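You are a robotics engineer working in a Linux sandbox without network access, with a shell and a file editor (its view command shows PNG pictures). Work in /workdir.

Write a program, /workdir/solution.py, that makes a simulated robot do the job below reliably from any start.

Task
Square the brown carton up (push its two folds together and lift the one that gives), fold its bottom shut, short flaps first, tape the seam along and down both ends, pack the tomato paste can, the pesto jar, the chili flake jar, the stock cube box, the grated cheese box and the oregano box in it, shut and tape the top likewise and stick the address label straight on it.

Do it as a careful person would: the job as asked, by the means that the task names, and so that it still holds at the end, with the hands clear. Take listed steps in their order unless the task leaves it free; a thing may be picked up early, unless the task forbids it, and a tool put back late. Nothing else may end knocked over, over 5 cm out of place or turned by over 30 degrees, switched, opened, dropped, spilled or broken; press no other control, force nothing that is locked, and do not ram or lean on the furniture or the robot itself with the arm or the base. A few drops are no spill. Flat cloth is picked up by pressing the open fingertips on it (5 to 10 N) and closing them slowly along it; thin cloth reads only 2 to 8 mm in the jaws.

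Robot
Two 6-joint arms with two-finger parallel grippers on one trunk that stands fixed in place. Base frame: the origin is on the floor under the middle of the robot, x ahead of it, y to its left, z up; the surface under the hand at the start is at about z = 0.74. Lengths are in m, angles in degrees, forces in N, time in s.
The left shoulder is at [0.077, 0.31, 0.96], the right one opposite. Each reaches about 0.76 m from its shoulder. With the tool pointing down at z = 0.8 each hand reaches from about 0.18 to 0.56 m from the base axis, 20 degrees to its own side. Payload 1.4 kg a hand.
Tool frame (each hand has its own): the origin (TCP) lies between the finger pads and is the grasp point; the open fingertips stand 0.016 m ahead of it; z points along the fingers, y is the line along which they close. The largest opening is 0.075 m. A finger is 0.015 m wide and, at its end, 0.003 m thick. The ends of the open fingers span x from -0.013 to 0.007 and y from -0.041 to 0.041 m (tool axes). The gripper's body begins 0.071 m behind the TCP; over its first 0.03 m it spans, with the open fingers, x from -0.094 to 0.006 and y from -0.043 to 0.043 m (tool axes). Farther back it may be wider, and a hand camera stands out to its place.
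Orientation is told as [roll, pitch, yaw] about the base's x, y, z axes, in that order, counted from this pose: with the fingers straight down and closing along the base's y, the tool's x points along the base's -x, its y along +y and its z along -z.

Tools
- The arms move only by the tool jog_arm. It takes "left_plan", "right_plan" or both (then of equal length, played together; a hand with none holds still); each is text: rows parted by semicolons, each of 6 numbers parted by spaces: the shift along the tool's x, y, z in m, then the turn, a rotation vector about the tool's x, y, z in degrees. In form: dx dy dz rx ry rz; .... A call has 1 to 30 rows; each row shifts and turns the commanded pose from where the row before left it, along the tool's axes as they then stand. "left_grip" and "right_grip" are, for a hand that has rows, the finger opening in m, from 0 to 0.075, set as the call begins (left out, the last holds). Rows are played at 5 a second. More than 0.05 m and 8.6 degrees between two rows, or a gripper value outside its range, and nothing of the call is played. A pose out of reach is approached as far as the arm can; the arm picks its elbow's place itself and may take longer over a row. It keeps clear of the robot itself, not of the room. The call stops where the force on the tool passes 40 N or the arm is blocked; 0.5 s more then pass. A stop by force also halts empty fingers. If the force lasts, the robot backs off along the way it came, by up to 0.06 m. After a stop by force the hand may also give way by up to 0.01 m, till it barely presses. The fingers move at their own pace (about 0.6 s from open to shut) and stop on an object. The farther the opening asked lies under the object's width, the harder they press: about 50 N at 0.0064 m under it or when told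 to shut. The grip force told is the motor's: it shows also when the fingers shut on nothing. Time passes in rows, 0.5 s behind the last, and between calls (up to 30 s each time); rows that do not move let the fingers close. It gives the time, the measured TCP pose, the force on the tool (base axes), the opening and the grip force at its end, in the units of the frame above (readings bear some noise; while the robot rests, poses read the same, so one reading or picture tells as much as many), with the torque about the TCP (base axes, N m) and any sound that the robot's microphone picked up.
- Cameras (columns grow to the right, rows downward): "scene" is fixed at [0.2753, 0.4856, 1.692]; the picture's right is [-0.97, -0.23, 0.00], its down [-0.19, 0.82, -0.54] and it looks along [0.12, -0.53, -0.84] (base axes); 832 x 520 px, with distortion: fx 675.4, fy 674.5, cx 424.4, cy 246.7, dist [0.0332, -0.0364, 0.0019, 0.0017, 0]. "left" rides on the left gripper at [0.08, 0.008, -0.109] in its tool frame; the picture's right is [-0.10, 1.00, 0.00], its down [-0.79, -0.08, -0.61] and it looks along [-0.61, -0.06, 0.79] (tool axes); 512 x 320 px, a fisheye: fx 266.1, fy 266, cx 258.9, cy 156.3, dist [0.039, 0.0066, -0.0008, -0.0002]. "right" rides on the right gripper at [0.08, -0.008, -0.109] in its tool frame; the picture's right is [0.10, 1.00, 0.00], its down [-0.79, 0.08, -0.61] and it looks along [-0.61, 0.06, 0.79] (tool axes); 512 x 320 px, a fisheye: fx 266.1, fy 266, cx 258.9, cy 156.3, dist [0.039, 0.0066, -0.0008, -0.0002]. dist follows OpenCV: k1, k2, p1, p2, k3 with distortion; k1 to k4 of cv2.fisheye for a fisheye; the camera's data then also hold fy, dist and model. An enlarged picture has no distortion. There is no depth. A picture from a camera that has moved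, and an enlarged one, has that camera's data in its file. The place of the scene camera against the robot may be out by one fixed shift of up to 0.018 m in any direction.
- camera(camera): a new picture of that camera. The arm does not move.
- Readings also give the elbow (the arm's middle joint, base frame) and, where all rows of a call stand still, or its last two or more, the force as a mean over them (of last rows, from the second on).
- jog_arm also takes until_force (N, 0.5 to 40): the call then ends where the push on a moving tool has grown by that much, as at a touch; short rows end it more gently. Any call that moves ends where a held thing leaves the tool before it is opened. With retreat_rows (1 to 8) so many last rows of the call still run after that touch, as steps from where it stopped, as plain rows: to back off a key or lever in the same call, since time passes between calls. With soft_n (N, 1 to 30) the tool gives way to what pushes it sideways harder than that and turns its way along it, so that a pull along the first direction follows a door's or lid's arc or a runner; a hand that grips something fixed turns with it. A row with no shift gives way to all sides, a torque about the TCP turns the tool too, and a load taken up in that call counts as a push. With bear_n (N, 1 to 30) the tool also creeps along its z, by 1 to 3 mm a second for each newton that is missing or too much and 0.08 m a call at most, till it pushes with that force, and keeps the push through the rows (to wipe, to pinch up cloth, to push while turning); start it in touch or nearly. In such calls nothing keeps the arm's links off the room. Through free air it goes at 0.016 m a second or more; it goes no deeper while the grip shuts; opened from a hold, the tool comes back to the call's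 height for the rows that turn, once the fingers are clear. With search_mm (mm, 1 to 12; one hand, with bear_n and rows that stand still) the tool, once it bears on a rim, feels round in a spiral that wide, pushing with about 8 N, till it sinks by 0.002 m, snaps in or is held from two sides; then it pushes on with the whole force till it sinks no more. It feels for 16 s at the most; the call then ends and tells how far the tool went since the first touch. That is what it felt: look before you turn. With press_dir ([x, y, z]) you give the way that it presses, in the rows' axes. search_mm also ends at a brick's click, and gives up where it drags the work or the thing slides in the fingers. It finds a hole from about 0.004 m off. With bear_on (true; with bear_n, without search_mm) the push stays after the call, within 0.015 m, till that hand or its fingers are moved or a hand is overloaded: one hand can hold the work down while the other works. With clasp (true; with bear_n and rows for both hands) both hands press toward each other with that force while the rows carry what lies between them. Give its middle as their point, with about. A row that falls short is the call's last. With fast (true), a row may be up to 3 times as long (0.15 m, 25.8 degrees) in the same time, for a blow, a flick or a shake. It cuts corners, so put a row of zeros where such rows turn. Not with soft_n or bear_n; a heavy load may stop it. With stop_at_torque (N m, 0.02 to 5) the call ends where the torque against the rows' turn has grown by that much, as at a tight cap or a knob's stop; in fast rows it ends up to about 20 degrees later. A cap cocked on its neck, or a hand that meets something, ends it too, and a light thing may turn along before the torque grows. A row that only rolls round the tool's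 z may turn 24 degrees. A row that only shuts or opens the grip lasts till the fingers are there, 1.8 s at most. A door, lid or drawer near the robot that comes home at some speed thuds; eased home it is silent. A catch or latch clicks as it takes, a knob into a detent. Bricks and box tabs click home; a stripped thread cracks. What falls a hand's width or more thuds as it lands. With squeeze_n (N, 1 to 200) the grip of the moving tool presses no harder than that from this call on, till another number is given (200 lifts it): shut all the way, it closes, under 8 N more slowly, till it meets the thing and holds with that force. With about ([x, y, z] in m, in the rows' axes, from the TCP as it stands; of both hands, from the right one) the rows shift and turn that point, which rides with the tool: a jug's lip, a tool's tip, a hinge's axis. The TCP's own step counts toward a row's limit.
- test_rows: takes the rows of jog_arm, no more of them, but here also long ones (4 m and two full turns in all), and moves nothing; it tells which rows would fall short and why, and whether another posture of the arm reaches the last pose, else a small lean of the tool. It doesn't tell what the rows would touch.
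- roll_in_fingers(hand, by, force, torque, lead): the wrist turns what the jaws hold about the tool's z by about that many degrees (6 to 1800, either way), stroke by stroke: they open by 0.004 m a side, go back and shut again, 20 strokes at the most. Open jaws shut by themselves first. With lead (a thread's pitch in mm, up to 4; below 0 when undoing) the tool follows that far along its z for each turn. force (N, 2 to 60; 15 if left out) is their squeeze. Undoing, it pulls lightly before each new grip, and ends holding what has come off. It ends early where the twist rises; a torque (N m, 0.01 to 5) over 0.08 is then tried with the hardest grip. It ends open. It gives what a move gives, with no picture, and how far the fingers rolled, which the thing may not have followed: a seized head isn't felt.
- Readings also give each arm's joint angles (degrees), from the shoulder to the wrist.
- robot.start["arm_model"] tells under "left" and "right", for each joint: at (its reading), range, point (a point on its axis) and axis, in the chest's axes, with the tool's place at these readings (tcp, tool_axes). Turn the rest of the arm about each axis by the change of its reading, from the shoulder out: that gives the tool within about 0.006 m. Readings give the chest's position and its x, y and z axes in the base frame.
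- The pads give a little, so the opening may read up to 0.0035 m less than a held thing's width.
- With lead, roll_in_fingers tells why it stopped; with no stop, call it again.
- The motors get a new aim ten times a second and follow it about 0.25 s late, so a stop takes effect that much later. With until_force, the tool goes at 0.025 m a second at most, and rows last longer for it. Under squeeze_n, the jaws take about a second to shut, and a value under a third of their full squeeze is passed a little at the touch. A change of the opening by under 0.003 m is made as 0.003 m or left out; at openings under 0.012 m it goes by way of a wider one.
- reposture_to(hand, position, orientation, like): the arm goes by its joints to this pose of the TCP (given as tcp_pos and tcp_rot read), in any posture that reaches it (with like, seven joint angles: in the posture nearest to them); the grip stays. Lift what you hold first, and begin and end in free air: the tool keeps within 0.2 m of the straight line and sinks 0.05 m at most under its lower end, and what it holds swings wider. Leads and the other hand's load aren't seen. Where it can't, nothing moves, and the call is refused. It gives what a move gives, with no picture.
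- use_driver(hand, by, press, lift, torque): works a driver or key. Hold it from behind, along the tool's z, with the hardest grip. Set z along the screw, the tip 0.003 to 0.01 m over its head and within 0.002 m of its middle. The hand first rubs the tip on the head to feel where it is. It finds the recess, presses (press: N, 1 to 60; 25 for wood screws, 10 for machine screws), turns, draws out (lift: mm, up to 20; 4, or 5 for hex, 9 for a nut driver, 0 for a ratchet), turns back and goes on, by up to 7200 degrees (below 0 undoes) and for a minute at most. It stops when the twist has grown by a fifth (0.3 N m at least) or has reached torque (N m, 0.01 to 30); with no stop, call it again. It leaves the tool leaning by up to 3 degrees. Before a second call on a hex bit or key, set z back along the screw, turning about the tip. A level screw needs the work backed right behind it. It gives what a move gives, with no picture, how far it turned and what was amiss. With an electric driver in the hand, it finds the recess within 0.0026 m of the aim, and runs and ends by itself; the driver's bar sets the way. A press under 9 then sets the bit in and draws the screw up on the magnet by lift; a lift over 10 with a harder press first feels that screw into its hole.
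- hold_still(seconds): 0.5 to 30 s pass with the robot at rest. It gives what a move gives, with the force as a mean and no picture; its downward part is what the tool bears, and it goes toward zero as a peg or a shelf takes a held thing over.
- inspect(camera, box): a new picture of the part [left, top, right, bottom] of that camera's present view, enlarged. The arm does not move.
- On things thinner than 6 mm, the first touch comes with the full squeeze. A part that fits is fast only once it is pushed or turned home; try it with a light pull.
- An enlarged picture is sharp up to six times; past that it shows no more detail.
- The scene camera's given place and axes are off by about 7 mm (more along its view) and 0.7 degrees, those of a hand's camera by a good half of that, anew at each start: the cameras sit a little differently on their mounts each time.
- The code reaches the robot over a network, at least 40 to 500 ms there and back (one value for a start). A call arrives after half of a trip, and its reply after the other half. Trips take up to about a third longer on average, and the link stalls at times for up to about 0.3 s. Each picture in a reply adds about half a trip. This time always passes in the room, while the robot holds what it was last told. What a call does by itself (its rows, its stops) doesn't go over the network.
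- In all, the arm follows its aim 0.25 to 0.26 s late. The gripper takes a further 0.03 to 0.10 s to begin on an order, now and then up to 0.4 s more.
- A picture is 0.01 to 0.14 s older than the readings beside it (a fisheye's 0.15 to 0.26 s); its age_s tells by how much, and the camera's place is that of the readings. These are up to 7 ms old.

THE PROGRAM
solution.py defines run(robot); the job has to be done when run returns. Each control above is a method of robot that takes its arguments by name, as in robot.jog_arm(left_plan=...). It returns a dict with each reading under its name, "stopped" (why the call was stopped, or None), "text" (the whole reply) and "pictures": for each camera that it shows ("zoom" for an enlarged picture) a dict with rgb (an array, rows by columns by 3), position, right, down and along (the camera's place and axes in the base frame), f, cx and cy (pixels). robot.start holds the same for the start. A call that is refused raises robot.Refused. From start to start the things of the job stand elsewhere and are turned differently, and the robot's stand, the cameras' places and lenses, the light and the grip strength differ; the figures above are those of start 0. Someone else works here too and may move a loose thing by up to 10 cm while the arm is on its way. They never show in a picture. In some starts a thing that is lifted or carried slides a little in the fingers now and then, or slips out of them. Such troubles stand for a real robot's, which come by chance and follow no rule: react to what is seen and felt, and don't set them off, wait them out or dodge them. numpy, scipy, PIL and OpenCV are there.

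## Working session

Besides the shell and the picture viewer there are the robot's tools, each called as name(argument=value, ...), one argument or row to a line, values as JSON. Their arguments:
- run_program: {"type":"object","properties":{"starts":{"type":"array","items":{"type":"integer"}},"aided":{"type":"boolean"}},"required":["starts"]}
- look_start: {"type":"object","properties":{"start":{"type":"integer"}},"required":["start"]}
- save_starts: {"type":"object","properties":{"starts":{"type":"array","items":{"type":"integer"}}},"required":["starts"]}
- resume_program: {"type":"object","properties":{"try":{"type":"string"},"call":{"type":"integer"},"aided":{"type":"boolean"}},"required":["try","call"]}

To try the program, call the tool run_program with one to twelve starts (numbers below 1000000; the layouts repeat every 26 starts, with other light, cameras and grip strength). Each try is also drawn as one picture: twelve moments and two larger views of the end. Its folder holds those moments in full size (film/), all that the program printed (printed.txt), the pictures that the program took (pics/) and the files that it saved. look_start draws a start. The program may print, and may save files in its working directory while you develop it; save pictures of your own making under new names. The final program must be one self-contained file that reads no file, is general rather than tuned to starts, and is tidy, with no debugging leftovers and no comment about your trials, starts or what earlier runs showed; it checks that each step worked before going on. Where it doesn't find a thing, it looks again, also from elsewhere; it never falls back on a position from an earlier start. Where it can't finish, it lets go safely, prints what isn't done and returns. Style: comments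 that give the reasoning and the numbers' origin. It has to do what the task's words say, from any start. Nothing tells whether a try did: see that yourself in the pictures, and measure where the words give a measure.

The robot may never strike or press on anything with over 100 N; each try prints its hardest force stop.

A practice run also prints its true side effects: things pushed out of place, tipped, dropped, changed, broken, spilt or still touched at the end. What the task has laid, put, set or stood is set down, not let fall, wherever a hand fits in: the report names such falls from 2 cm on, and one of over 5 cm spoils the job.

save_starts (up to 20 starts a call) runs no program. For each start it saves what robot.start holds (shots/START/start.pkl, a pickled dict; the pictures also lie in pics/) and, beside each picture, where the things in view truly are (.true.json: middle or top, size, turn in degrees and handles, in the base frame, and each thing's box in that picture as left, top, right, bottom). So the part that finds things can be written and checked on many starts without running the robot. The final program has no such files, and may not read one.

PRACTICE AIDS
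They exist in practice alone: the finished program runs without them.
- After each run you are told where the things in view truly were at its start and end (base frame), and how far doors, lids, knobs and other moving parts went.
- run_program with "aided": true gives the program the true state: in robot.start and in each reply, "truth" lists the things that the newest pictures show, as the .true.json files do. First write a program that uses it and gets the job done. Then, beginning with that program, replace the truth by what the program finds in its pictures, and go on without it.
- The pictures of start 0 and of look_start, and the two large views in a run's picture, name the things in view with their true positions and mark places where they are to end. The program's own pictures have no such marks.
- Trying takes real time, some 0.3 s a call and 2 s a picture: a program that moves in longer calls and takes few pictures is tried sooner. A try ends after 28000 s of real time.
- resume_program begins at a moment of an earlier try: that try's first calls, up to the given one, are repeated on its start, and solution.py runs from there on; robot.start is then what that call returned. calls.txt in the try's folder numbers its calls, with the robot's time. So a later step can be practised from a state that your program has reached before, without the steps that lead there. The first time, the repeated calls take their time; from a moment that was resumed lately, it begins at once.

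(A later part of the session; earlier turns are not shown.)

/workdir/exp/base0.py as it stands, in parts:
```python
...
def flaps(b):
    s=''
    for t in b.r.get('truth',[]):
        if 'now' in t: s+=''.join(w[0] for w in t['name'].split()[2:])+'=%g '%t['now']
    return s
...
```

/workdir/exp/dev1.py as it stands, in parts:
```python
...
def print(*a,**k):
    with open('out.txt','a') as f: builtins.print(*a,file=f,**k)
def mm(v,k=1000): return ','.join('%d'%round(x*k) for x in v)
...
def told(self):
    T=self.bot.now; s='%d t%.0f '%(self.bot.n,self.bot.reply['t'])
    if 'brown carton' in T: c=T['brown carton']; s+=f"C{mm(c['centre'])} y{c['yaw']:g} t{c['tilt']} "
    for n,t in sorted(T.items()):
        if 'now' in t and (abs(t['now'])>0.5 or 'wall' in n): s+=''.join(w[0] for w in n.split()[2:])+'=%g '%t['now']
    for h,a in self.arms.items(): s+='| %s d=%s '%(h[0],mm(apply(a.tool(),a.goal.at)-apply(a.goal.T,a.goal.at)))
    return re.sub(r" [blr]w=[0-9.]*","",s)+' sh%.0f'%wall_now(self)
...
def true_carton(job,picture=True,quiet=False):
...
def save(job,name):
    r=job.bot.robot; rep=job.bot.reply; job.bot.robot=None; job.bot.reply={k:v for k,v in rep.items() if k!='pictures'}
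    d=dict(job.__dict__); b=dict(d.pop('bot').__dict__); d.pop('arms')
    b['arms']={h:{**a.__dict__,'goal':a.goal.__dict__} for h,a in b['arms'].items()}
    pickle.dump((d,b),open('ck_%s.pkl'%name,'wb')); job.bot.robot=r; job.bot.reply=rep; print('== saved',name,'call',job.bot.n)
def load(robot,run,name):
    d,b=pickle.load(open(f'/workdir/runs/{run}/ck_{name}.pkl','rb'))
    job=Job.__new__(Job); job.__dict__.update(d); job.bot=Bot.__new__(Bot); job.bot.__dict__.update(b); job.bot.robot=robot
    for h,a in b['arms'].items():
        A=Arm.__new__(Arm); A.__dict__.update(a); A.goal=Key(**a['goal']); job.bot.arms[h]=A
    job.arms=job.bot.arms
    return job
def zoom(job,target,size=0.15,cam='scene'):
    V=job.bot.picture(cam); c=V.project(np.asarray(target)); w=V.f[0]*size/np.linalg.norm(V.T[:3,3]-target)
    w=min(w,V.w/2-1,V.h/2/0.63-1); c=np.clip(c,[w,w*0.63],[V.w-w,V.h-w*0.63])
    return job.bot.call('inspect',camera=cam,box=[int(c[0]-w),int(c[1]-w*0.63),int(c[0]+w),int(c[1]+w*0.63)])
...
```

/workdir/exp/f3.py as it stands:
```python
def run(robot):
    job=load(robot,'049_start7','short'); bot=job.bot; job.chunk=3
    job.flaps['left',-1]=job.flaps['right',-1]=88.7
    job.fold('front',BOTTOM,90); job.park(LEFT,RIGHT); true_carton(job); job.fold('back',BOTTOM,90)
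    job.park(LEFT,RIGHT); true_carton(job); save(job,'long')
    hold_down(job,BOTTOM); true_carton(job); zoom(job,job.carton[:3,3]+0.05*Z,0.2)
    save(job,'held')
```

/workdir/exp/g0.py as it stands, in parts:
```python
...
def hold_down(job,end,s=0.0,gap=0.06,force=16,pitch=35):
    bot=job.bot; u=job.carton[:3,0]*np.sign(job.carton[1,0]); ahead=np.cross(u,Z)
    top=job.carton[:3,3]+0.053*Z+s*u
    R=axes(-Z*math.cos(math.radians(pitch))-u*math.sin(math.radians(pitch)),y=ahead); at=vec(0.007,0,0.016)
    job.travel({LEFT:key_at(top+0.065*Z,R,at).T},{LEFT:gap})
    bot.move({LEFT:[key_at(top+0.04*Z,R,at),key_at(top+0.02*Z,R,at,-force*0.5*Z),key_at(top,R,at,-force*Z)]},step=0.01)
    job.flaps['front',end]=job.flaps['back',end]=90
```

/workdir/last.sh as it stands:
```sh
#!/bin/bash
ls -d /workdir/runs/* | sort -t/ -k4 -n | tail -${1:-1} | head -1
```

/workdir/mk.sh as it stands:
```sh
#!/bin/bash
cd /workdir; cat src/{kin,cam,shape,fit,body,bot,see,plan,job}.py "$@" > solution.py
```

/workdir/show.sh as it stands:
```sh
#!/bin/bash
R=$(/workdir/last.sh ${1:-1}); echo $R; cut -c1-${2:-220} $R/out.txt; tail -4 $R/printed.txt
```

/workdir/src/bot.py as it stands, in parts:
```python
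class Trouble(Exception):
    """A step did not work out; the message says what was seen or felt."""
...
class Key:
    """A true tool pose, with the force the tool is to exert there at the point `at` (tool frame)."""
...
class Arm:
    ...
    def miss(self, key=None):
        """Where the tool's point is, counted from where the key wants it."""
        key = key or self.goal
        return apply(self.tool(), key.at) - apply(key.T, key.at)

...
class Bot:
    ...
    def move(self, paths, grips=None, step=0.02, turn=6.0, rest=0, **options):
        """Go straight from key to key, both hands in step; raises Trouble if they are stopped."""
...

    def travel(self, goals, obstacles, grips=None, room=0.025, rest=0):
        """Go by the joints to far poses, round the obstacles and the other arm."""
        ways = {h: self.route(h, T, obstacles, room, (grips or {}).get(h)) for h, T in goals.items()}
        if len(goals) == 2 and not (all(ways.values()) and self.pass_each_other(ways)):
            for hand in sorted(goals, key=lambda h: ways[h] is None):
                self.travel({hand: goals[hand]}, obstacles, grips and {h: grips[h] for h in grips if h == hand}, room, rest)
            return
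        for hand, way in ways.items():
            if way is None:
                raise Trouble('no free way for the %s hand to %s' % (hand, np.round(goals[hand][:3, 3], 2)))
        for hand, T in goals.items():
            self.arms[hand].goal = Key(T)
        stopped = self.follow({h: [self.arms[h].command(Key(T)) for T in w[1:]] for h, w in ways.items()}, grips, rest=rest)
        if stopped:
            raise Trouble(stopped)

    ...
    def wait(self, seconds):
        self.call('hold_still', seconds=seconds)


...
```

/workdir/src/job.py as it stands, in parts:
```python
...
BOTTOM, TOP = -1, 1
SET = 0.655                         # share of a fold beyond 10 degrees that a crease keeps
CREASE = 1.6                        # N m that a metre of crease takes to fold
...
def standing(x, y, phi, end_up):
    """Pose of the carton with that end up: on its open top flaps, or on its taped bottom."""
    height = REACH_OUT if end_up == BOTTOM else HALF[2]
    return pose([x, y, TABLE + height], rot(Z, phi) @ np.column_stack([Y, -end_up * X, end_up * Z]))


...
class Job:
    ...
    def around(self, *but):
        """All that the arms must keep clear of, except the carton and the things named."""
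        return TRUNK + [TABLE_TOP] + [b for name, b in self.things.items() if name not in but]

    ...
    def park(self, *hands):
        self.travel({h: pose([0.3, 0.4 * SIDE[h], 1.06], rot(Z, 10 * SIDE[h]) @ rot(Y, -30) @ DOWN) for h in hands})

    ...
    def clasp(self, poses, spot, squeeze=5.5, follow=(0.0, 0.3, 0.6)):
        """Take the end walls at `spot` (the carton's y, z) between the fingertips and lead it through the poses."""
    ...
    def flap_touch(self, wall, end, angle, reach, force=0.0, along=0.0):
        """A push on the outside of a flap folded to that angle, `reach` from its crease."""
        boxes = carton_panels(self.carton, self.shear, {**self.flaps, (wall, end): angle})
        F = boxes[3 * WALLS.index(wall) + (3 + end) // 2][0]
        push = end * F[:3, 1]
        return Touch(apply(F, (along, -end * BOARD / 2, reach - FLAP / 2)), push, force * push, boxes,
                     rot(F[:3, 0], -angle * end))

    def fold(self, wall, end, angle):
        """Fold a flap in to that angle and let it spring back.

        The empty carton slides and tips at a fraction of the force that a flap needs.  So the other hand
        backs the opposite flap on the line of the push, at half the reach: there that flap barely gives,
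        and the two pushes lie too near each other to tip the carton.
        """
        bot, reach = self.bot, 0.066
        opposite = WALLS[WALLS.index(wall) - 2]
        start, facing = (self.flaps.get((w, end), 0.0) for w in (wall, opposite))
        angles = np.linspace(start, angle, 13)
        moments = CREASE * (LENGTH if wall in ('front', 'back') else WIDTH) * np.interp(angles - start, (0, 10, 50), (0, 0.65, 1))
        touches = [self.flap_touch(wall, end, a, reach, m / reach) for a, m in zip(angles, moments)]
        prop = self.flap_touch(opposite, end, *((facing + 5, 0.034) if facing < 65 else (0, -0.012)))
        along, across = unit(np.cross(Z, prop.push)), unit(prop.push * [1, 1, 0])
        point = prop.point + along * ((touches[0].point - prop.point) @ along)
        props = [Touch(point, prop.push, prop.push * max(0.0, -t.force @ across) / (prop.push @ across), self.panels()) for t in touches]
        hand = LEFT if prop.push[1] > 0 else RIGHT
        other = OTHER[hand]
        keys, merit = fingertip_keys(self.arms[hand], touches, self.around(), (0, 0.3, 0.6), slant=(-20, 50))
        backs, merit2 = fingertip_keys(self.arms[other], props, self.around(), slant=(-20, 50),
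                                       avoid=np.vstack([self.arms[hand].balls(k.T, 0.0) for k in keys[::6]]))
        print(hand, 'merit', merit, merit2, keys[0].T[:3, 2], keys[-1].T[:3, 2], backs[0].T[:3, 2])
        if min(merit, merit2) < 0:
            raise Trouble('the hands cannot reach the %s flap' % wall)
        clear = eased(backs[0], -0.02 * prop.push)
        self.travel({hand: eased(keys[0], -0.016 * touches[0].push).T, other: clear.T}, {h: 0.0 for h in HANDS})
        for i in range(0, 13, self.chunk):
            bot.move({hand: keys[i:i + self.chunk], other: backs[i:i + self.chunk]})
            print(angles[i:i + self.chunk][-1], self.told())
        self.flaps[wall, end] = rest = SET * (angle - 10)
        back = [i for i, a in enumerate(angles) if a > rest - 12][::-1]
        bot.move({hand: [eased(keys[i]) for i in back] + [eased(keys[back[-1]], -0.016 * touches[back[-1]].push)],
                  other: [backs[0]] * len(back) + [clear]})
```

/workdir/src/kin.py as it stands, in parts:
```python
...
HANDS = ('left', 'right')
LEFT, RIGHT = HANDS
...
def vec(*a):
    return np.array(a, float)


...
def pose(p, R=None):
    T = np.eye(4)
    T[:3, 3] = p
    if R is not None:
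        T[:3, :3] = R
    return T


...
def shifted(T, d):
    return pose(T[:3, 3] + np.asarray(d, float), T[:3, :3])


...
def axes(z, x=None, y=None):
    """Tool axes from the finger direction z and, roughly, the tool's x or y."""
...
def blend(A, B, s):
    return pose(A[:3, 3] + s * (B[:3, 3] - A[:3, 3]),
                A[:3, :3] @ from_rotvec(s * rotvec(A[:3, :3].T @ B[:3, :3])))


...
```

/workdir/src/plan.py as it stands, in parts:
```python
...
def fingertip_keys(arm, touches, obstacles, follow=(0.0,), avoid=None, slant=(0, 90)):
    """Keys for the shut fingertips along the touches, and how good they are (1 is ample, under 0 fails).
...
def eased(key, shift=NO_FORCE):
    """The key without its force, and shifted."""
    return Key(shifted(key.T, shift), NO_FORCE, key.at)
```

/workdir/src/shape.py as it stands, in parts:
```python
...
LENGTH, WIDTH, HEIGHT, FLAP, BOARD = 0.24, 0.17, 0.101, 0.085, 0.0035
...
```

```bash
cd /workdir; ./show.sh | grep -v "^  q\|merit"; ls $(./last.sh)/pics | grep png
```

```text
/workdir/runs/055_start7
13.833333333333334 100 t235 C365,-144,876 y-59 t90 bbf=4.5 btf=0.7 fbf=11.1 lbf=88.7 rbf=88.7 | l d=-1,1,1 | r d=1,0,-3  sh88
36.68333333333334 101 t236 C375,-140,876 y-58 t90 bbf=9.3 fbf=16.2 lbf=88.7 rbf=88.7 | l d=4,4,1 | r d=-14,-8,-20  sh88
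59.53333333333334 102 t238 C382,-136,876 y-60 t90 bbf=10.9 fbf=8.4 ftf=-3.4 lbf=88.7 rbf=88.7 | l d=14,4,1 | r d=-30,-17,-30  sh88
82.38333333333333 103 t239 C384,-136,876 y-60 t90 bbf=8.9 fbf=4.9 ftf=-2.2 lbf=88.7 rbf=88.7 | l d=16,4,1 | r d=-38,-23,-30  sh88
90.0 104 t240 C384,-136,876 y-60 t90 bbf=8.2 fbf=5.7 ftf=-2 lbf=88.7 rbf=88.7 | l d=16,4,1 | r d=-39,-23,-28  sh88
true carton 459,-92,876 phi 30.0 moved 22,6,0 [-0.3  0.   1. ] res 0.0010 107 t246 C384,-135,876 y-60 t90 fbf=5.1 ftf=-1 rbf=88.3 | l d=0,1,-1 | r d=0,-1,-4  sh88
13.833333333333334 109 t253 C383,-135,876 y-60 t90 bbf=11.1 fbf=7.5 lbf=88.6 rbf=88.3 | l d=-1,3,2 | r d=1,0,-3  sh88
36.68333333333334 110 t255 C383,-136,876 y-60 t90 bbf=32.9 fbf=8.8 lbf=88.6 rbf=88.5 | l d=-2,3,3 | r d=1,-1,-5  sh88
59.53333333333334 111 t256 C383,-136,876 y-60 t90 bbf=60.6 fbf=8.7 lbf=88.6 rbf=89.1 | l d=-4,2,0 | r d=0,0,-4  sh88
82.38333333333333 112 t257 C383,-136,876 y-60 t90 bbf=85.8 fbf=6.8 lbf=89.3 rbf=89.6 | l d=-3,3,-2 | r d=0,-1,-5  sh88
90.0 113 t258 C383,-136,876 y-60 t90 bbf=90.3 fbf=5.7 lbf=90.1 rbf=90 | l d=-2,3,1 | r d=-1,-2,-6  sh88
true carton 458,-92,876 phi 30.1 moved -1,-1,0 [ 0.2 -0.1  0.2] res 0.0009 116 t264 C383,-136,876 y-60 t90 fbf=5 rbf=88.8 | l d=0,-1,1 | r d=-1,0,-2  sh88
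== saved long call 116
    ~~~~~~~~~~~~~~~^^^^^^^^^^^^^^^^^^^^^^^^^^^^^^^^^^^^^^^^^^^^^^^^^^^^^^^^
  File "solution.py", line 662, in travel
    raise Trouble('no free way for the %s hand to %s' % (hand, np.round(goals[hand][:3, 3], 2)))
<run_path>.Trouble: no free way for the left hand to [ 0.46 -0.09  1.01]
132_scene.png
142_scene.png
152_scene.png
```

```bash
cd /workdir; python3 - <<'EOF'
s=open('src/bot.py').read()
s=s.replace('''    def travel(self, goals, obstacles''','''    def steer(self, paths, limit=0.025, report=None):
        """Go key by key, and aim each beyond its place by what the ones before were missed.

        A newton more than reckoned bends a wrist by up to 5 mm at the fingertip; this takes it out again.
        """
        trims = {h: np.zeros(3) for h in paths}
        for keys in zip(*paths.values()):
            self.move({h: [Key(shifted(k.T, trims[h]), k.force, k.at)] for h, k in zip(paths, keys)})
            for hand, key in zip(paths, keys):
                trim = trims[hand] - 0.8 * self.arms[hand].miss(key)
                trims[hand] = trim * min(1.0, limit / (np.linalg.norm(trim) + 1e-9))
            if report:
                report([mm(self.arms[h].miss(k)) for h, k in zip(paths, keys)])

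    def travel(self, goals, obstacles''')
open('src/bot.py','w').write(s)
s=open('src/job.py').read()
s=s.replace('''        for i in range(0, 13, self.chunk):
            bot.move({hand: keys[i:i + self.chunk], other: backs[i:i + self.chunk]})
            print(angles[i:i + self.chunk][-1], self.told())
''','''        bot.steer({hand: keys, other: backs}, report=lambda m: print(m, self.told()))
        bot.wait(8)
''')
s=s.replace("bot, reach = self.bot, 0.066","bot, reach = self.bot, 0.068")
s=s.replace("angles = np.linspace(start, angle, 13)","angles = start + (angle - start) * np.linspace(0, 1, 13) ** 1.25")
open('src/job.py','w').write(s)
EOF
./mk.sh exp/dev1.py exp/g0.py exp/f3.py; python3 dry.py 7 2>&1 | tail -3; grep merit tmp/dry/out.txt
```

```text
dry ok, robot time 42, cpu 5
right merit 1.7632093688587527 0.8563620502247397 [ 0.502  0.805 -0.315] [-0.032  0.51  -0.859] [-0.151 -0.979 -0.14 ]
left merit 0.5582811918084319 1.4797033575126761 [-0.197 -0.977 -0.076] [ 0.096 -0.814 -0.572] [ 0.848  0.13  -0.514]
```

resume_program(
  try="runs/049_start7",
  call=98,
  aided=true,
)

```text
start 7: the program ran to its end; ended at 302 s after 41 calls; force stops 0; side effects: parcel front bottom is still touched; picture: runs/056_start7/film.png
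truly, at the start (base frame, m): brown carton middle [0.451, -0.115, 0.742], turned -85.0 degrees; tomato paste can middle [0.545, 0.136, 0.78], turned 83.0 degrees; brown carton inside top [0.407, -0.119, 0.828], turned -85.0 degrees; pesto jar middle [0.447, 0.14, 0.782], turned 88.0 degrees; chili flake jar middle [0.349, 0.143, 0.784], turned 93.0 degrees; stock cube box middle [0.548, 0.236, 0.764], turned 87.0 degrees; grated cheese box middle [0.45, 0.24, 0.778], turned 92.0 degrees; oregano box middle [0.352, 0.243, 0.774], turned 86.0 degrees; address label middle [0.608, -0.493, 0.815], turned -89.0 degrees; brown carton front bottom flap middle [0.357, -0.123, 0.742], turned to 0.0 degrees (shut 90.0, open 0.0); brown carton left bottom flap middle [0.358, -0.088, 0.749], turned to 0.0 degrees (shut 90.0, open 0.0); brown carton back bottom flap middle [0.373, -0.293, 0.752], turned to 0.0 degrees (shut 90.0, open 0.0); brown carton left wall middle [0.448, -0.08, 0.749], turned to 2.0 degrees (shut 90.0, open 0.0); brown carton back wall middle [0.467, -0.284, 0.752], turned to 178.0 degrees (shut 90.0, open 0.0); brown carton left top flap middle [0.537, -0.072, 0.749], turned to 0.0 degrees (shut 90.0, open 0.0); brown carton front top flap middle [0.544, -0.106, 0.742], turned to 0.0 degrees (shut 90.0, open 0.0)
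truly, at the end (base frame, m): brown carton middle [0.368, -0.134, 0.876], turned -59.0 degrees; tomato paste can middle [0.545, 0.137, 0.78], turned 83.0 degrees; brown carton inside top [0.442, -0.089, 0.921], turned -59.0 degrees; pesto jar middle [0.446, 0.142, 0.782], turned 88.0 degrees; chili flake jar middle [0.349, 0.143, 0.784], turned 93.0 degrees; stock cube box middle [0.548, 0.236, 0.764], turned 87.0 degrees; grated cheese box middle [0.45, 0.24, 0.778], turned 92.0 degrees; oregano box middle [0.352, 0.243, 0.774], turned 86.0 degrees; address label middle [0.608, -0.493, 0.815], turned -89.0 degrees; brown carton front bottom flap middle [0.405, -0.112, 0.927], turned to 90.3 degrees (shut 90.0, open 0.0); brown carton left bottom flap middle [0.403, -0.025, 0.923], turned to 90.3 degrees (shut 90.0, open 0.0); brown carton back bottom flap middle [0.52, -0.051, 0.97], turned to 1.0 degrees (shut 90.0, open 0.0); brown carton right bottom flap middle [0.486, -0.159, 0.923], turned to 90.3 degrees (shut 90.0, open 0.0); brown carton back wall middle [0.52, -0.051, 0.876], turned to 92.3 degrees (shut 90.0, open 0.0); brown carton left wall middle [0.382, 0.013, 0.876], turned to 87.7 degrees (shut 90.0, open 0.0); brown carton right wall middle [0.506, -0.197, 0.876], turned to 87.7 degrees (shut 90.0, open 0.0)
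truly, parts that move: brown carton front bottom flap turns from 90 (shut) to 0 (open) degrees: 0 at the start, -1.4 to 90.3 on the way, 90.3 at the end; brown carton left bottom flap turns from 90 (shut) to 0 (open) degrees: 0 at the start, 0 to 90.3 on the way, 90.3 at the end; brown carton back bottom flap turns from 90 (shut) to 0 (open) degrees: 0 at the start, -1.4 to 13.4 on the way, 1 at the end; brown carton left wall turns from 90 (shut) to 0 (open) degrees: 2 at the start, 2 to 90 on the way, 87.7 at the end; brown carton back wall turns from 90 (shut) to 0 (open) degrees: 178 at the start, 90 to 178 on the way, 92.3 at the end; brown carton left top flap turns from 90 (shut) to 0 (open) degrees: 0 at the start, 0 to 0 on the way, 0 at the end; brown carton front top flap turns from 90 (shut) to 0 (open) degrees: 0 at the start, 0 to 2.2 on the way, 1.1 at the end; brown carton right bottom flap turns from 90 (shut) to 0 (open) degrees: 88.7 at the start, 88.2 to 90.3 on the way, 90.3 at the end
```

```bash
cd /workdir; ./show.sh | grep -v "^  q\|merit" | sed 's/| l d.*//' ; ls $(./last.sh)/pics | grep png
```

```text
/workdir/runs/056_start7
['0,0,-4', '0,1,0'] 100 t235 C359,-140,876 y-61 t90 bbf=-0.6 btf=0.7 fbf=-1.4 lbf=88.7 rbf=88.7 
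['2,0,1', '0,0,3'] 101 t236 C360,-140,876 y-61 t90 bbf=0.6 btf=0.7 fbf=2.8 lbf=88.7 rbf=88.7 
['1,1,1', '-1,0,1'] 102 t237 C360,-140,877 y-61 t90 bbf=2.7 btf=0.7 fbf=7.6 lbf=88.7 rbf=88.7 
['-2,0,-2', '-1,1,1'] 103 t238 C361,-140,878 y-61 t91 bbf=3.5 btf=0.7 fbf=9.9 lbf=88.7 rbf=88.7 
['-3,0,-2', '1,0,1'] 104 t239 C364,-138,877 y-61 t90 bbf=5.3 btf=2.2 fbf=14 lbf=88.7 rbf=88.7 
['-4,-1,-1', '2,0,0'] 105 t240 C365,-137,876 y-61 t90 bbf=5.5 btf=3.6 fbf=20.4 lbf=88.7 rbf=88.7 
['-2,0,-1', '2,0,0'] 106 t241 C365,-137,876 y-61 t90 bbf=5.7 fbf=30.5 lbf=88.7 rbf=88.7 
['-2,0,0', '2,0,0'] 107 t242 C365,-137,876 y-61 t90 bbf=5.8 fbf=38.5 lbf=88.7 rbf=88.7 
['0,0,0', '1,0,-1'] 108 t242 C365,-137,876 y-61 t90 bbf=5.8 fbf=48.4 lbf=88.8 rbf=88.7 
['-1,0,1', '0,0,-1'] 109 t244 C363,-138,876 y-61 t90 bbf=5.8 fbf=58.1 lbf=89 rbf=88.7 
['0,0,0', '0,0,-1'] 110 t244 C363,-138,876 y-61 t90 bbf=5.6 fbf=68.2 lbf=89.2 rbf=88.7 
['1,0,2', '1,0,-2'] 111 t245 C363,-138,876 y-61 t90 bbf=5 fbf=76.7 lbf=89.4 rbf=88.7 
['1,1,1', '1,0,-1'] 112 t246 C363,-138,876 y-61 t90 bbf=3.8 fbf=88.3 lbf=89.7 rbf=89.6 
true carton 438,-97,876 phi 29.0 moved 2,1,0 [-0.  -0.1  0. ] res 0.0010 116 t261 C363,-139,876 y-61 t90 fbf=51.9 ftf=2.2 rbf=89.7 
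['0,1,0', '1,0,-1'] 118 t269 C364,-138,876 y-61 t90 bbf=1.4 fbf=52 lbf=88.9 rbf=88.8 
['-1,1,2', '1,-1,-1'] 119 t270 C363,-138,876 y-61 t90 bbf=2.5 fbf=54.2 lbf=88.9 rbf=88.7 
['-5,0,1', '-2,-2,-7'] 120 t271 C358,-141,876 y-61 t88 bbf=4.7 fbf=66.5 lbf=89.2 rbf=88.7 
['0,1,-1', '-4,-2,-7'] 121 t272 C357,-141,876 y-61 t88 bbf=5.9 fbf=66.9 lbf=89.2 rbf=88.7 
['2,1,-1', '-4,-2,-9'] 122 t272 C356,-142,876 y-61 t88 bbf=10.1 fbf=67.9 lbf=89.2 rbf=88.7 
['1,0,1', '-3,-1,-5'] 123 t273 C349,-146,875 y-61 t87 bbf=10.7 fbf=69.7 lbf=89.3 rbf=88.7 
['1,0,-2', '-2,0,-3'] 124 t274 C342,-150,874 y-61 t84 bbf=7.3 fbf=74.5 lbf=89.4 rbf=88.6 
['-1,1,-1', '0,-1,-2'] 125 t275 C335,-154,872 y-61 t82 bbf=6.3 fbf=77.7 lbf=89.5 rbf=88.6 
['-1,2,-5', '1,0,0'] 126 t276 C328,-157,870 y-61 t79 bbf=4.5 fbf=80.1 lbf=89.5 rbf=88.8 
['-6,3,-7', '4,2,7'] 127 t277 C316,-168,871 y-59 t79 bbf=2 fbf=74.9 lbf=89.5 rbf=88.8 
['-1,3,-3', '4,1,8'] 128 t278 C314,-169,872 y-59 t79 bbf=2.1 btf=1.2 fbf=73.6 lbf=89.5 rbf=88.7 
['-1,1,0', '3,2,7'] 129 t279 C310,-172,870 y-59 t78 bbf=7.6 btf=1.2 fbf=73.3 lbf=89.5 rbf=88.7 
['1,-2,5', '3,3,7'] 130 t280 C305,-174,868 y-59 t77 bbf=13.4 btf=1.2 fbf=72 lbf=89.3 rbf=88.7 
true carton 447,-90,876 phi 30.8 moved 8,6,0 [0.  0.1 1.8] res 0.0009 134 t295 C372,-135,876 y-59 t90 fbf=50.4 ftf=1.1 rbf=88.2 
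== saved long call 134
true carton 443,-89,876 phi 30.8 moved -4,1,0 [ 0.  -0.1 -0.1] res 0.0007 137 t301 C368,-134,876 y-59 t90 bbf=1 fbf=90.3 lbf=90.3 rbf=90.3 
== saved held call 139
132_scene.png
152_scene.png
172_scene.png
175_scene.png
176_scene.png
177_zoom.png
```

```bash
cd /workdir
python3 - <<'EOF'
s=open('src/job.py').read()
i=s.index('    def fold(self')
s=s[:i]+'''    def fold(self, walls, end, angle):
        """Fold two opposite flaps in to that angle and let them take a set.

        The empty carton slides, tips and shears at a fraction of the force that a flap needs, so both
        hands push at once, each on the middle of its flap.
        """
        bot, reach = self.bot, 0.066
        if self.flap_touch(walls[0], end, 0, 0).push[1] > 0:
            walls = walls[::-1]
        start = min(self.flaps.get((w, end), 0.0) for w in walls)
        angles = start + (angle - start) * np.linspace(0, 1, 14) ** 1.25
        moments = CREASE * (LENGTH if 'front' in walls else WIDTH) * np.interp(angles - start, (0, 10, 50), (0, 0.65, 1))
        creases = [self.flap_touch(w, end, 0, 0).point for w in walls]
        fence = pose(np.mean(creases, 0) + 0.17 * Z, axes(Z, x=creases[1] - creases[0])), vec(0.001, 0.1, 0.15)
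        keys, touches = {}, {}
        for hand, wall in zip(HANDS, walls):
            touches[hand] = [self.flap_touch(wall, end, a, reach, m / reach) for a, m in zip(angles, moments)]
            keys[hand], merit = fingertip_keys(self.arms[hand], touches[hand], self.around() + [fence], (0, 0.3, 0.6), slant=(-20, 65))
            print(hand, 'merit', merit, keys[hand][0].T[:3, 2], keys[hand][-1].T[:3, 2])
            if merit < 0:
                raise Trouble('the %s hand cannot follow the %s flap' % (hand, wall))
        self.travel({h: eased(keys[h][0], -0.016 * touches[h][0].push).T for h in HANDS}, {h: 0.0 for h in HANDS})
        bot.steer(keys, report=lambda m: print(m, self.told()))
        bot.wait(12)
        rest = SET * (angle - 10)
        self.flaps.update({(w, end): rest for w in walls})
        back = [i for i, a in enumerate(angles) if a > rest - 12][::-1]
        bot.move({h: [eased(keys[h][i]) for i in back] + [eased(keys[h][back[-1]], -0.016 * touches[h][back[-1]].push)] for h in HANDS})
'''
open('src/job.py','w').write(s)
EOF
cat > exp/f3.py <<'EOF'
def run(robot):
    job=load(robot,'047_start7','up'); bot=job.bot; job.chunk=4
    job.fold(('left','right'),BOTTOM,147)
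    job.park(LEFT,RIGHT); true_carton(job); job.flaps['left',-1]=job.flaps['right',-1]
    T=job.carton
    job.clasp([blend(T,standing(0.43,-0.10,30,BOTTOM),s) for s in np.linspace(0,1,9)],(0,0.02))
    job.park(LEFT,RIGHT); true_carton(job); job.flaps['left',-1]=job.flaps['right',-1]
    save(job,'short')
    job.fold(('front','back'),BOTTOM,90)
    job.park(LEFT,RIGHT); true_carton(job); job.flaps['back',-1]=job.flaps['front',-1]; save(job,'long')
    hold_down(job,BOTTOM); true_carton(job); zoom(job,job.carton[:3,3]+0.05*Z,0.2)
    save(job,'held')
EOF
./mk.sh exp/dev1.py exp/g0.py exp/f3.py; python3 dry.py 7 2>&1 | tail -3; grep merit tmp/dry/out.txt
```

```text
dry ok, robot time 57, cpu 10
left merit 0.1407074129878074 [ 0.101 -0.93  -0.353] [ 0.144 -0.428 -0.892]
right merit 0.35065745886514554 [ 0.422  0.801 -0.424] [ 0.376  0.273 -0.886]
left merit 1.5870966951626968 [ 0.598 -0.556 -0.578] [ 0.739 -0.348 -0.577] [ 0.007 -0.003  0.016]
right merit 1.8646291593822977 [ 0.011  0.631 -0.776] [ 0.011  0.631 -0.776] [ 0.007 -0.003  0.016]
left merit 0.6800111238202706 [-0.151 -0.988  0.021] [ 0.058 -0.868 -0.493]
right merit 1.0727723476698137 [ 0.662  0.033 -0.749] [ 0.662  0.033 -0.749]
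```

resume_program(
  try="runs/047_start7",
  call=61,
  aided=true,
)

```text
start 7: the program ran to its end; ended at 236 s after 53 calls; force stops 0; side effects: parcel back bottom is still touched; parcel front bottom is still touched; picture: runs/057_start7/film.png
truly, at the start (base frame, m): brown carton middle [0.451, -0.115, 0.742], turned -85.0 degrees; tomato paste can middle [0.545, 0.136, 0.78], turned 83.0 degrees; brown carton inside top [0.407, -0.119, 0.828], turned -85.0 degrees; pesto jar middle [0.447, 0.14, 0.782], turned 88.0 degrees; chili flake jar middle [0.349, 0.143, 0.784], turned 93.0 degrees; stock cube box middle [0.548, 0.236, 0.764], turned 87.0 degrees; grated cheese box middle [0.45, 0.24, 0.778], turned 92.0 degrees; oregano box middle [0.352, 0.243, 0.774], turned 86.0 degrees; address label middle [0.608, -0.493, 0.815], turned -89.0 degrees; brown carton front bottom flap middle [0.357, -0.123, 0.742], turned to 0.0 degrees (shut 90.0, open 0.0); brown carton left bottom flap middle [0.358, -0.088, 0.749], turned to 0.0 degrees (shut 90.0, open 0.0); brown carton back bottom flap middle [0.373, -0.293, 0.752], turned to 0.0 degrees (shut 90.0, open 0.0); brown carton left wall middle [0.448, -0.08, 0.749], turned to 2.0 degrees (shut 90.0, open 0.0); brown carton back wall middle [0.467, -0.284, 0.752], turned to 178.0 degrees (shut 90.0, open 0.0); brown carton left top flap middle [0.537, -0.072, 0.749], turned to 0.0 degrees (shut 90.0, open 0.0); brown carton front top flap middle [0.544, -0.106, 0.742], turned to 0.0 degrees (shut 90.0, open 0.0)
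truly, at the end (base frame, m): brown carton middle [0.353, -0.138, 0.876], turned -61.0 degrees; tomato paste can middle [0.545, 0.137, 0.78], turned 83.0 degrees; brown carton inside top [0.43, -0.097, 0.921], turned -61.0 degrees; pesto jar middle [0.446, 0.142, 0.782], turned 88.0 degrees; chili flake jar middle [0.349, 0.143, 0.784], turned 93.0 degrees; stock cube box middle [0.548, 0.236, 0.764], turned 87.0 degrees; grated cheese box middle [0.45, 0.24, 0.778], turned 92.0 degrees; oregano box middle [0.352, 0.243, 0.774], turned 86.0 degrees; address label middle [0.608, -0.493, 0.815], turned -89.0 degrees; brown carton front bottom flap middle [0.391, -0.118, 0.927], turned to 90.3 degrees (shut 90.0, open 0.0); brown carton back bottom flap middle [0.471, -0.082, 0.927], turned to 90.3 degrees (shut 90.0, open 0.0); brown carton left bottom flap middle [0.392, -0.031, 0.923], turned to 90.1 degrees (shut 90.0, open 0.0); brown carton right bottom flap middle [0.47, -0.168, 0.923], turned to 90.2 degrees (shut 90.0, open 0.0); brown carton back wall middle [0.509, -0.061, 0.876], turned to 92.3 degrees (shut 90.0, open 0.0); brown carton left wall middle [0.373, 0.007, 0.876], turned to 87.7 degrees (shut 90.0, open 0.0); brown carton right wall middle [0.49, -0.207, 0.876], turned to 87.7 degrees (shut 90.0, open 0.0)
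truly, parts that move: brown carton front bottom flap turns from 90 (shut) to 0 (open) degrees: 0 at the start, -4.1 to 90.3 on the way, 90.3 at the end; brown carton left bottom flap turns from 90 (shut) to 0 (open) degrees: 0 at the start, 0 to 148 on the way, 90.1 at the end; brown carton back bottom flap turns from 90 (shut) to 0 (open) degrees: 0 at the start, -3.9 to 90.3 on the way, 90.3 at the end; brown carton left wall turns from 90 (shut) to 0 (open) degrees: 2 at the start, 2 to 87.8 on the way, 87.7 at the end; brown carton back wall turns from 90 (shut) to 0 (open) degrees: 178 at the start, 92.2 to 178 on the way, 92.3 at the end; brown carton left top flap turns from 90 (shut) to 0 (open) degrees: 0 at the start, 0 to 0 on the way, -0 at the end; brown carton front top flap turns from 90 (shut) to 0 (open) degrees: 0 at the start, 0 to 0.9 on the way, 0.8 at the end; brown carton right bottom flap turns from 90 (shut) to 0 (open) degrees: -0 at the start, -0 to 144.9 on the way, 90.2 at the end
```

```bash
cd /workdir; ./show.sh | grep -v "^  q\|merit" | sed 's/| l d.* sh/sh/' ; ls $(./last.sh)/pics | grep png
```

```text
/workdir/runs/057_start7
['0,2,1', '0,-1,0'] 63 t138 C340,-104,876 y-90 t90 lbf=1.2 rbf=0.6 sh84
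['0,0,2', '0,1,-1'] 64 t139 C340,-104,876 y-90 t90 lbf=7.5 rbf=6.6 sh84
['1,0,1', '0,-1,-1'] 65 t140 C340,-104,876 y-90 t90 lbf=14.5 rbf=12.7 sh84
['0,0,0', '1,-1,-1'] 66 t141 C340,-104,876 y-90 t90 lbf=22.8 rbf=22.3 sh84
['0,0,0', '0,-1,1'] 67 t142 C340,-104,876 y-90 t90 bbf=-0.8 fbf=-0.9 lbf=32.8 rbf=31.7 sh84
['0,0,0', '1,-1,1'] 68 t143 C340,-104,876 y-90 t90 bbf=-2.1 fbf=-2.4 lbf=44.1 rbf=42.3 sh84
['0,0,1', '1,0,1'] 69 t144 C340,-104,876 y-90 t90 bbf=-3.9 fbf=-4.1 lbf=54.7 rbf=54 sh85
['2,-1,2', '-1,0,1'] 70 t145 C340,-106,876 y-90 t90 bbf=-3.8 fbf=-4 lbf=66.3 rbf=65.6 sh86
['4,-1,1', '-3,1,-2'] 71 t146 C340,-108,876 y-90 t90 bbf=-1.5 fbf=-1.6 lbf=80.7 rbf=80.2 sh88
['-3,2,-5', '-4,0,-2'] 72 t147 C339,-108,876 y-90 t90 bbf=-1.5 fbf=-1.5 lbf=98.5 rbf=93.5 sh88
['-4,3,-3', '1,-1,0'] 73 t148 C339,-108,876 y-90 t90 bbf=-1.5 fbf=-1.5 lbf=110.4 rbf=104.7 sh88
['-1,2,-2', '2,-3,1'] 74 t149 C339,-108,876 y-90 t90 bbf=-1.5 fbf=-1.5 lbf=121.8 rbf=117.9 sh88
['1,1,1', '1,-2,0'] 75 t150 C339,-108,876 y-90 t90 lbf=133.7 rbf=132.6 sh88
['0,1,1', '2,0,1'] 76 t151 C339,-108,876 y-90 t90 lbf=147.3 rbf=144 sh88
true carton 426,-108,876 phi -0.2 moved -1,-5,0 [-0.   0.  -0.7] res 0.0006 80 t169 C339,-108,876 y-90 t90 bbf=-1.5 fbf=-1.5 rbf=88.1 sh88
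felt {'left': np.float64(-0.00224694101904404), 'right': np.float64(-0.0034799533187864265)}
86 t181 C342,-123,879 y-75 t90 lbf=90.1 rbf=88.1 sh88
87 t183 C351,-139,879 y-62 t90 lbf=90.1 rbf=88.1 sh88
true carton 426,-98,876 phi 29.1 moved -4,2,1 [-0.  -0.1 -0.9] res 0.0008 90 t188 C350,-140,876 y-61 t90 fbf=-1.4 ftf=0.9 rbf=88 sh88
== saved short call 90
['0,1,0', '0,0,-2'] 92 t197 C350,-140,876 y-61 t90 bbf=-0.9 fbf=-1.4 lbf=90.1 rbf=88 sh88
['-1,1,1', '2,1,1'] 93 t198 C350,-141,876 y-61 t90 bbf=2.2 fbf=1.5 lbf=90 rbf=88 sh88
['-1,1,-1', '1,0,2'] 94 t199 C350,-140,876 y-61 t90 bbf=6.6 fbf=6.1 lbf=90 rbf=88 sh88
['1,1,1', '-1,0,0'] 95 t200 C350,-141,876 y-61 t90 bbf=10.2 fbf=10.6 lbf=90 rbf=88 sh88
['2,1,2', '-3,-2,-3'] 96 t201 C350,-141,876 y-61 t90 bbf=15.4 fbf=15.3 lbf=90 rbf=88.1 sh88
['1,0,2', '-5,-2,-4'] 97 t202 C350,-140,876 y-61 t90 bbf=23.3 fbf=21.1 lbf=90 rbf=88.3 sh88
['-1,-1,-1', '-4,-2,-5'] 98 t202 C352,-139,876 y-61 t90 bbf=35.6 fbf=27.3 lbf=90 rbf=88.6 sh88
['-1,0,-2', '-3,-2,-4'] 99 t204 C353,-139,876 y-61 t90 bbf=44.2 fbf=35.3 lbf=90 rbf=88.8 sh88
['-1,0,-2', '-3,-2,-2'] 100 t204 C353,-139,876 y-61 t90 bbf=52.4 fbf=42.5 lbf=90 rbf=88.9 sh88
['0,0,-1', '-1,0,-1'] 101 t206 C355,-138,876 y-61 t90 bbf=60 fbf=51.5 lbf=90 rbf=89.1 sh88
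['-3,-1,-1', '2,0,3'] 102 t206 C358,-136,876 y-61 t90 bbf=69.2 fbf=56.8 lbf=90 rbf=89.2 sh88
['-1,1,-1', '3,1,4'] 103 t207 C358,-136,876 y-61 t90 bbf=76.1 fbf=66.8 lbf=90 rbf=89.4 sh88
['1,0,-1', '3,2,5'] 104 t208 C358,-136,876 y-61 t90 bbf=83.6 fbf=77.2 lbf=90 rbf=89.6 sh88
['1,-1,0', '3,2,2'] 105 t209 C357,-137,876 y-61 t90 bbf=90.3 fbf=90.3 lbf=90 rbf=90.1 sh88
true carton 430,-96,876 phi 28.7 moved 4,2,0 [ 0.1  0.1 -0.4] res 0.0011 109 t228 C354,-138,876 y-61 t90 bbf=53.3 fbf=53.3 rbf=89.1 sh88
== saved long call 109
true carton 430,-97,876 phi 28.6 moved -1,-1,0 [-0.  -0.1 -0.1] res 0.0006 112 t235 C353,-138,876 y-61 t90 bbf=90.3 fbf=90.3 ftf=0.8 lbf=90.1 rbf=90.2 sh88
== saved held call 114
084_scene.png
106_scene.png
117_scene.png
139_scene.png
142_scene.png
143_scene.png
144_zoom.png
```

```bash
cd /workdir; ls; cat mk.sh; wc -l src/*.py exp/*.py
```

```text
dev.py
dry.py
exp
last.sh
mk.sh
mk0.sh
pics
runs
shots
show.sh
solution.py
src
start0
tmp
tools_montage.py
#!/bin/bash
cd /workdir; cat src/{kin,cam,shape,fit,body,bot,see,plan,job}.py "$@" > solution.py
    61 src/body.py
   260 src/bot.py
    81 src/cam.py
    82 src/fit.py
   259 src/job.py
   171 src/kin.py
    75 src/plan.py
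   147 src/see.py
    85 src/shape.py
   161 exp/base0.py
    82 exp/dev1.py
    13 exp/e1.py
    13 exp/e10.py
    20 exp/e11.py
    25 exp/e12.py
    19 exp/e13.py
    17 exp/e14.py
    15 exp/e15.py
     5 exp/e16.py
    28 exp/e17.py
    18 exp/e2.py
    19 exp/e3.py
    12 exp/e4.py
    22 exp/e5.py
    26 exp/e6.py
    39 exp/e7.py
    11 exp/e8.py
    13 exp/e9.py
    10 exp/f1.py
    20 exp/f2.py
    12 exp/f3.py
    52 exp/g0.py
    79 exp/steps0.py
  1952 total
```

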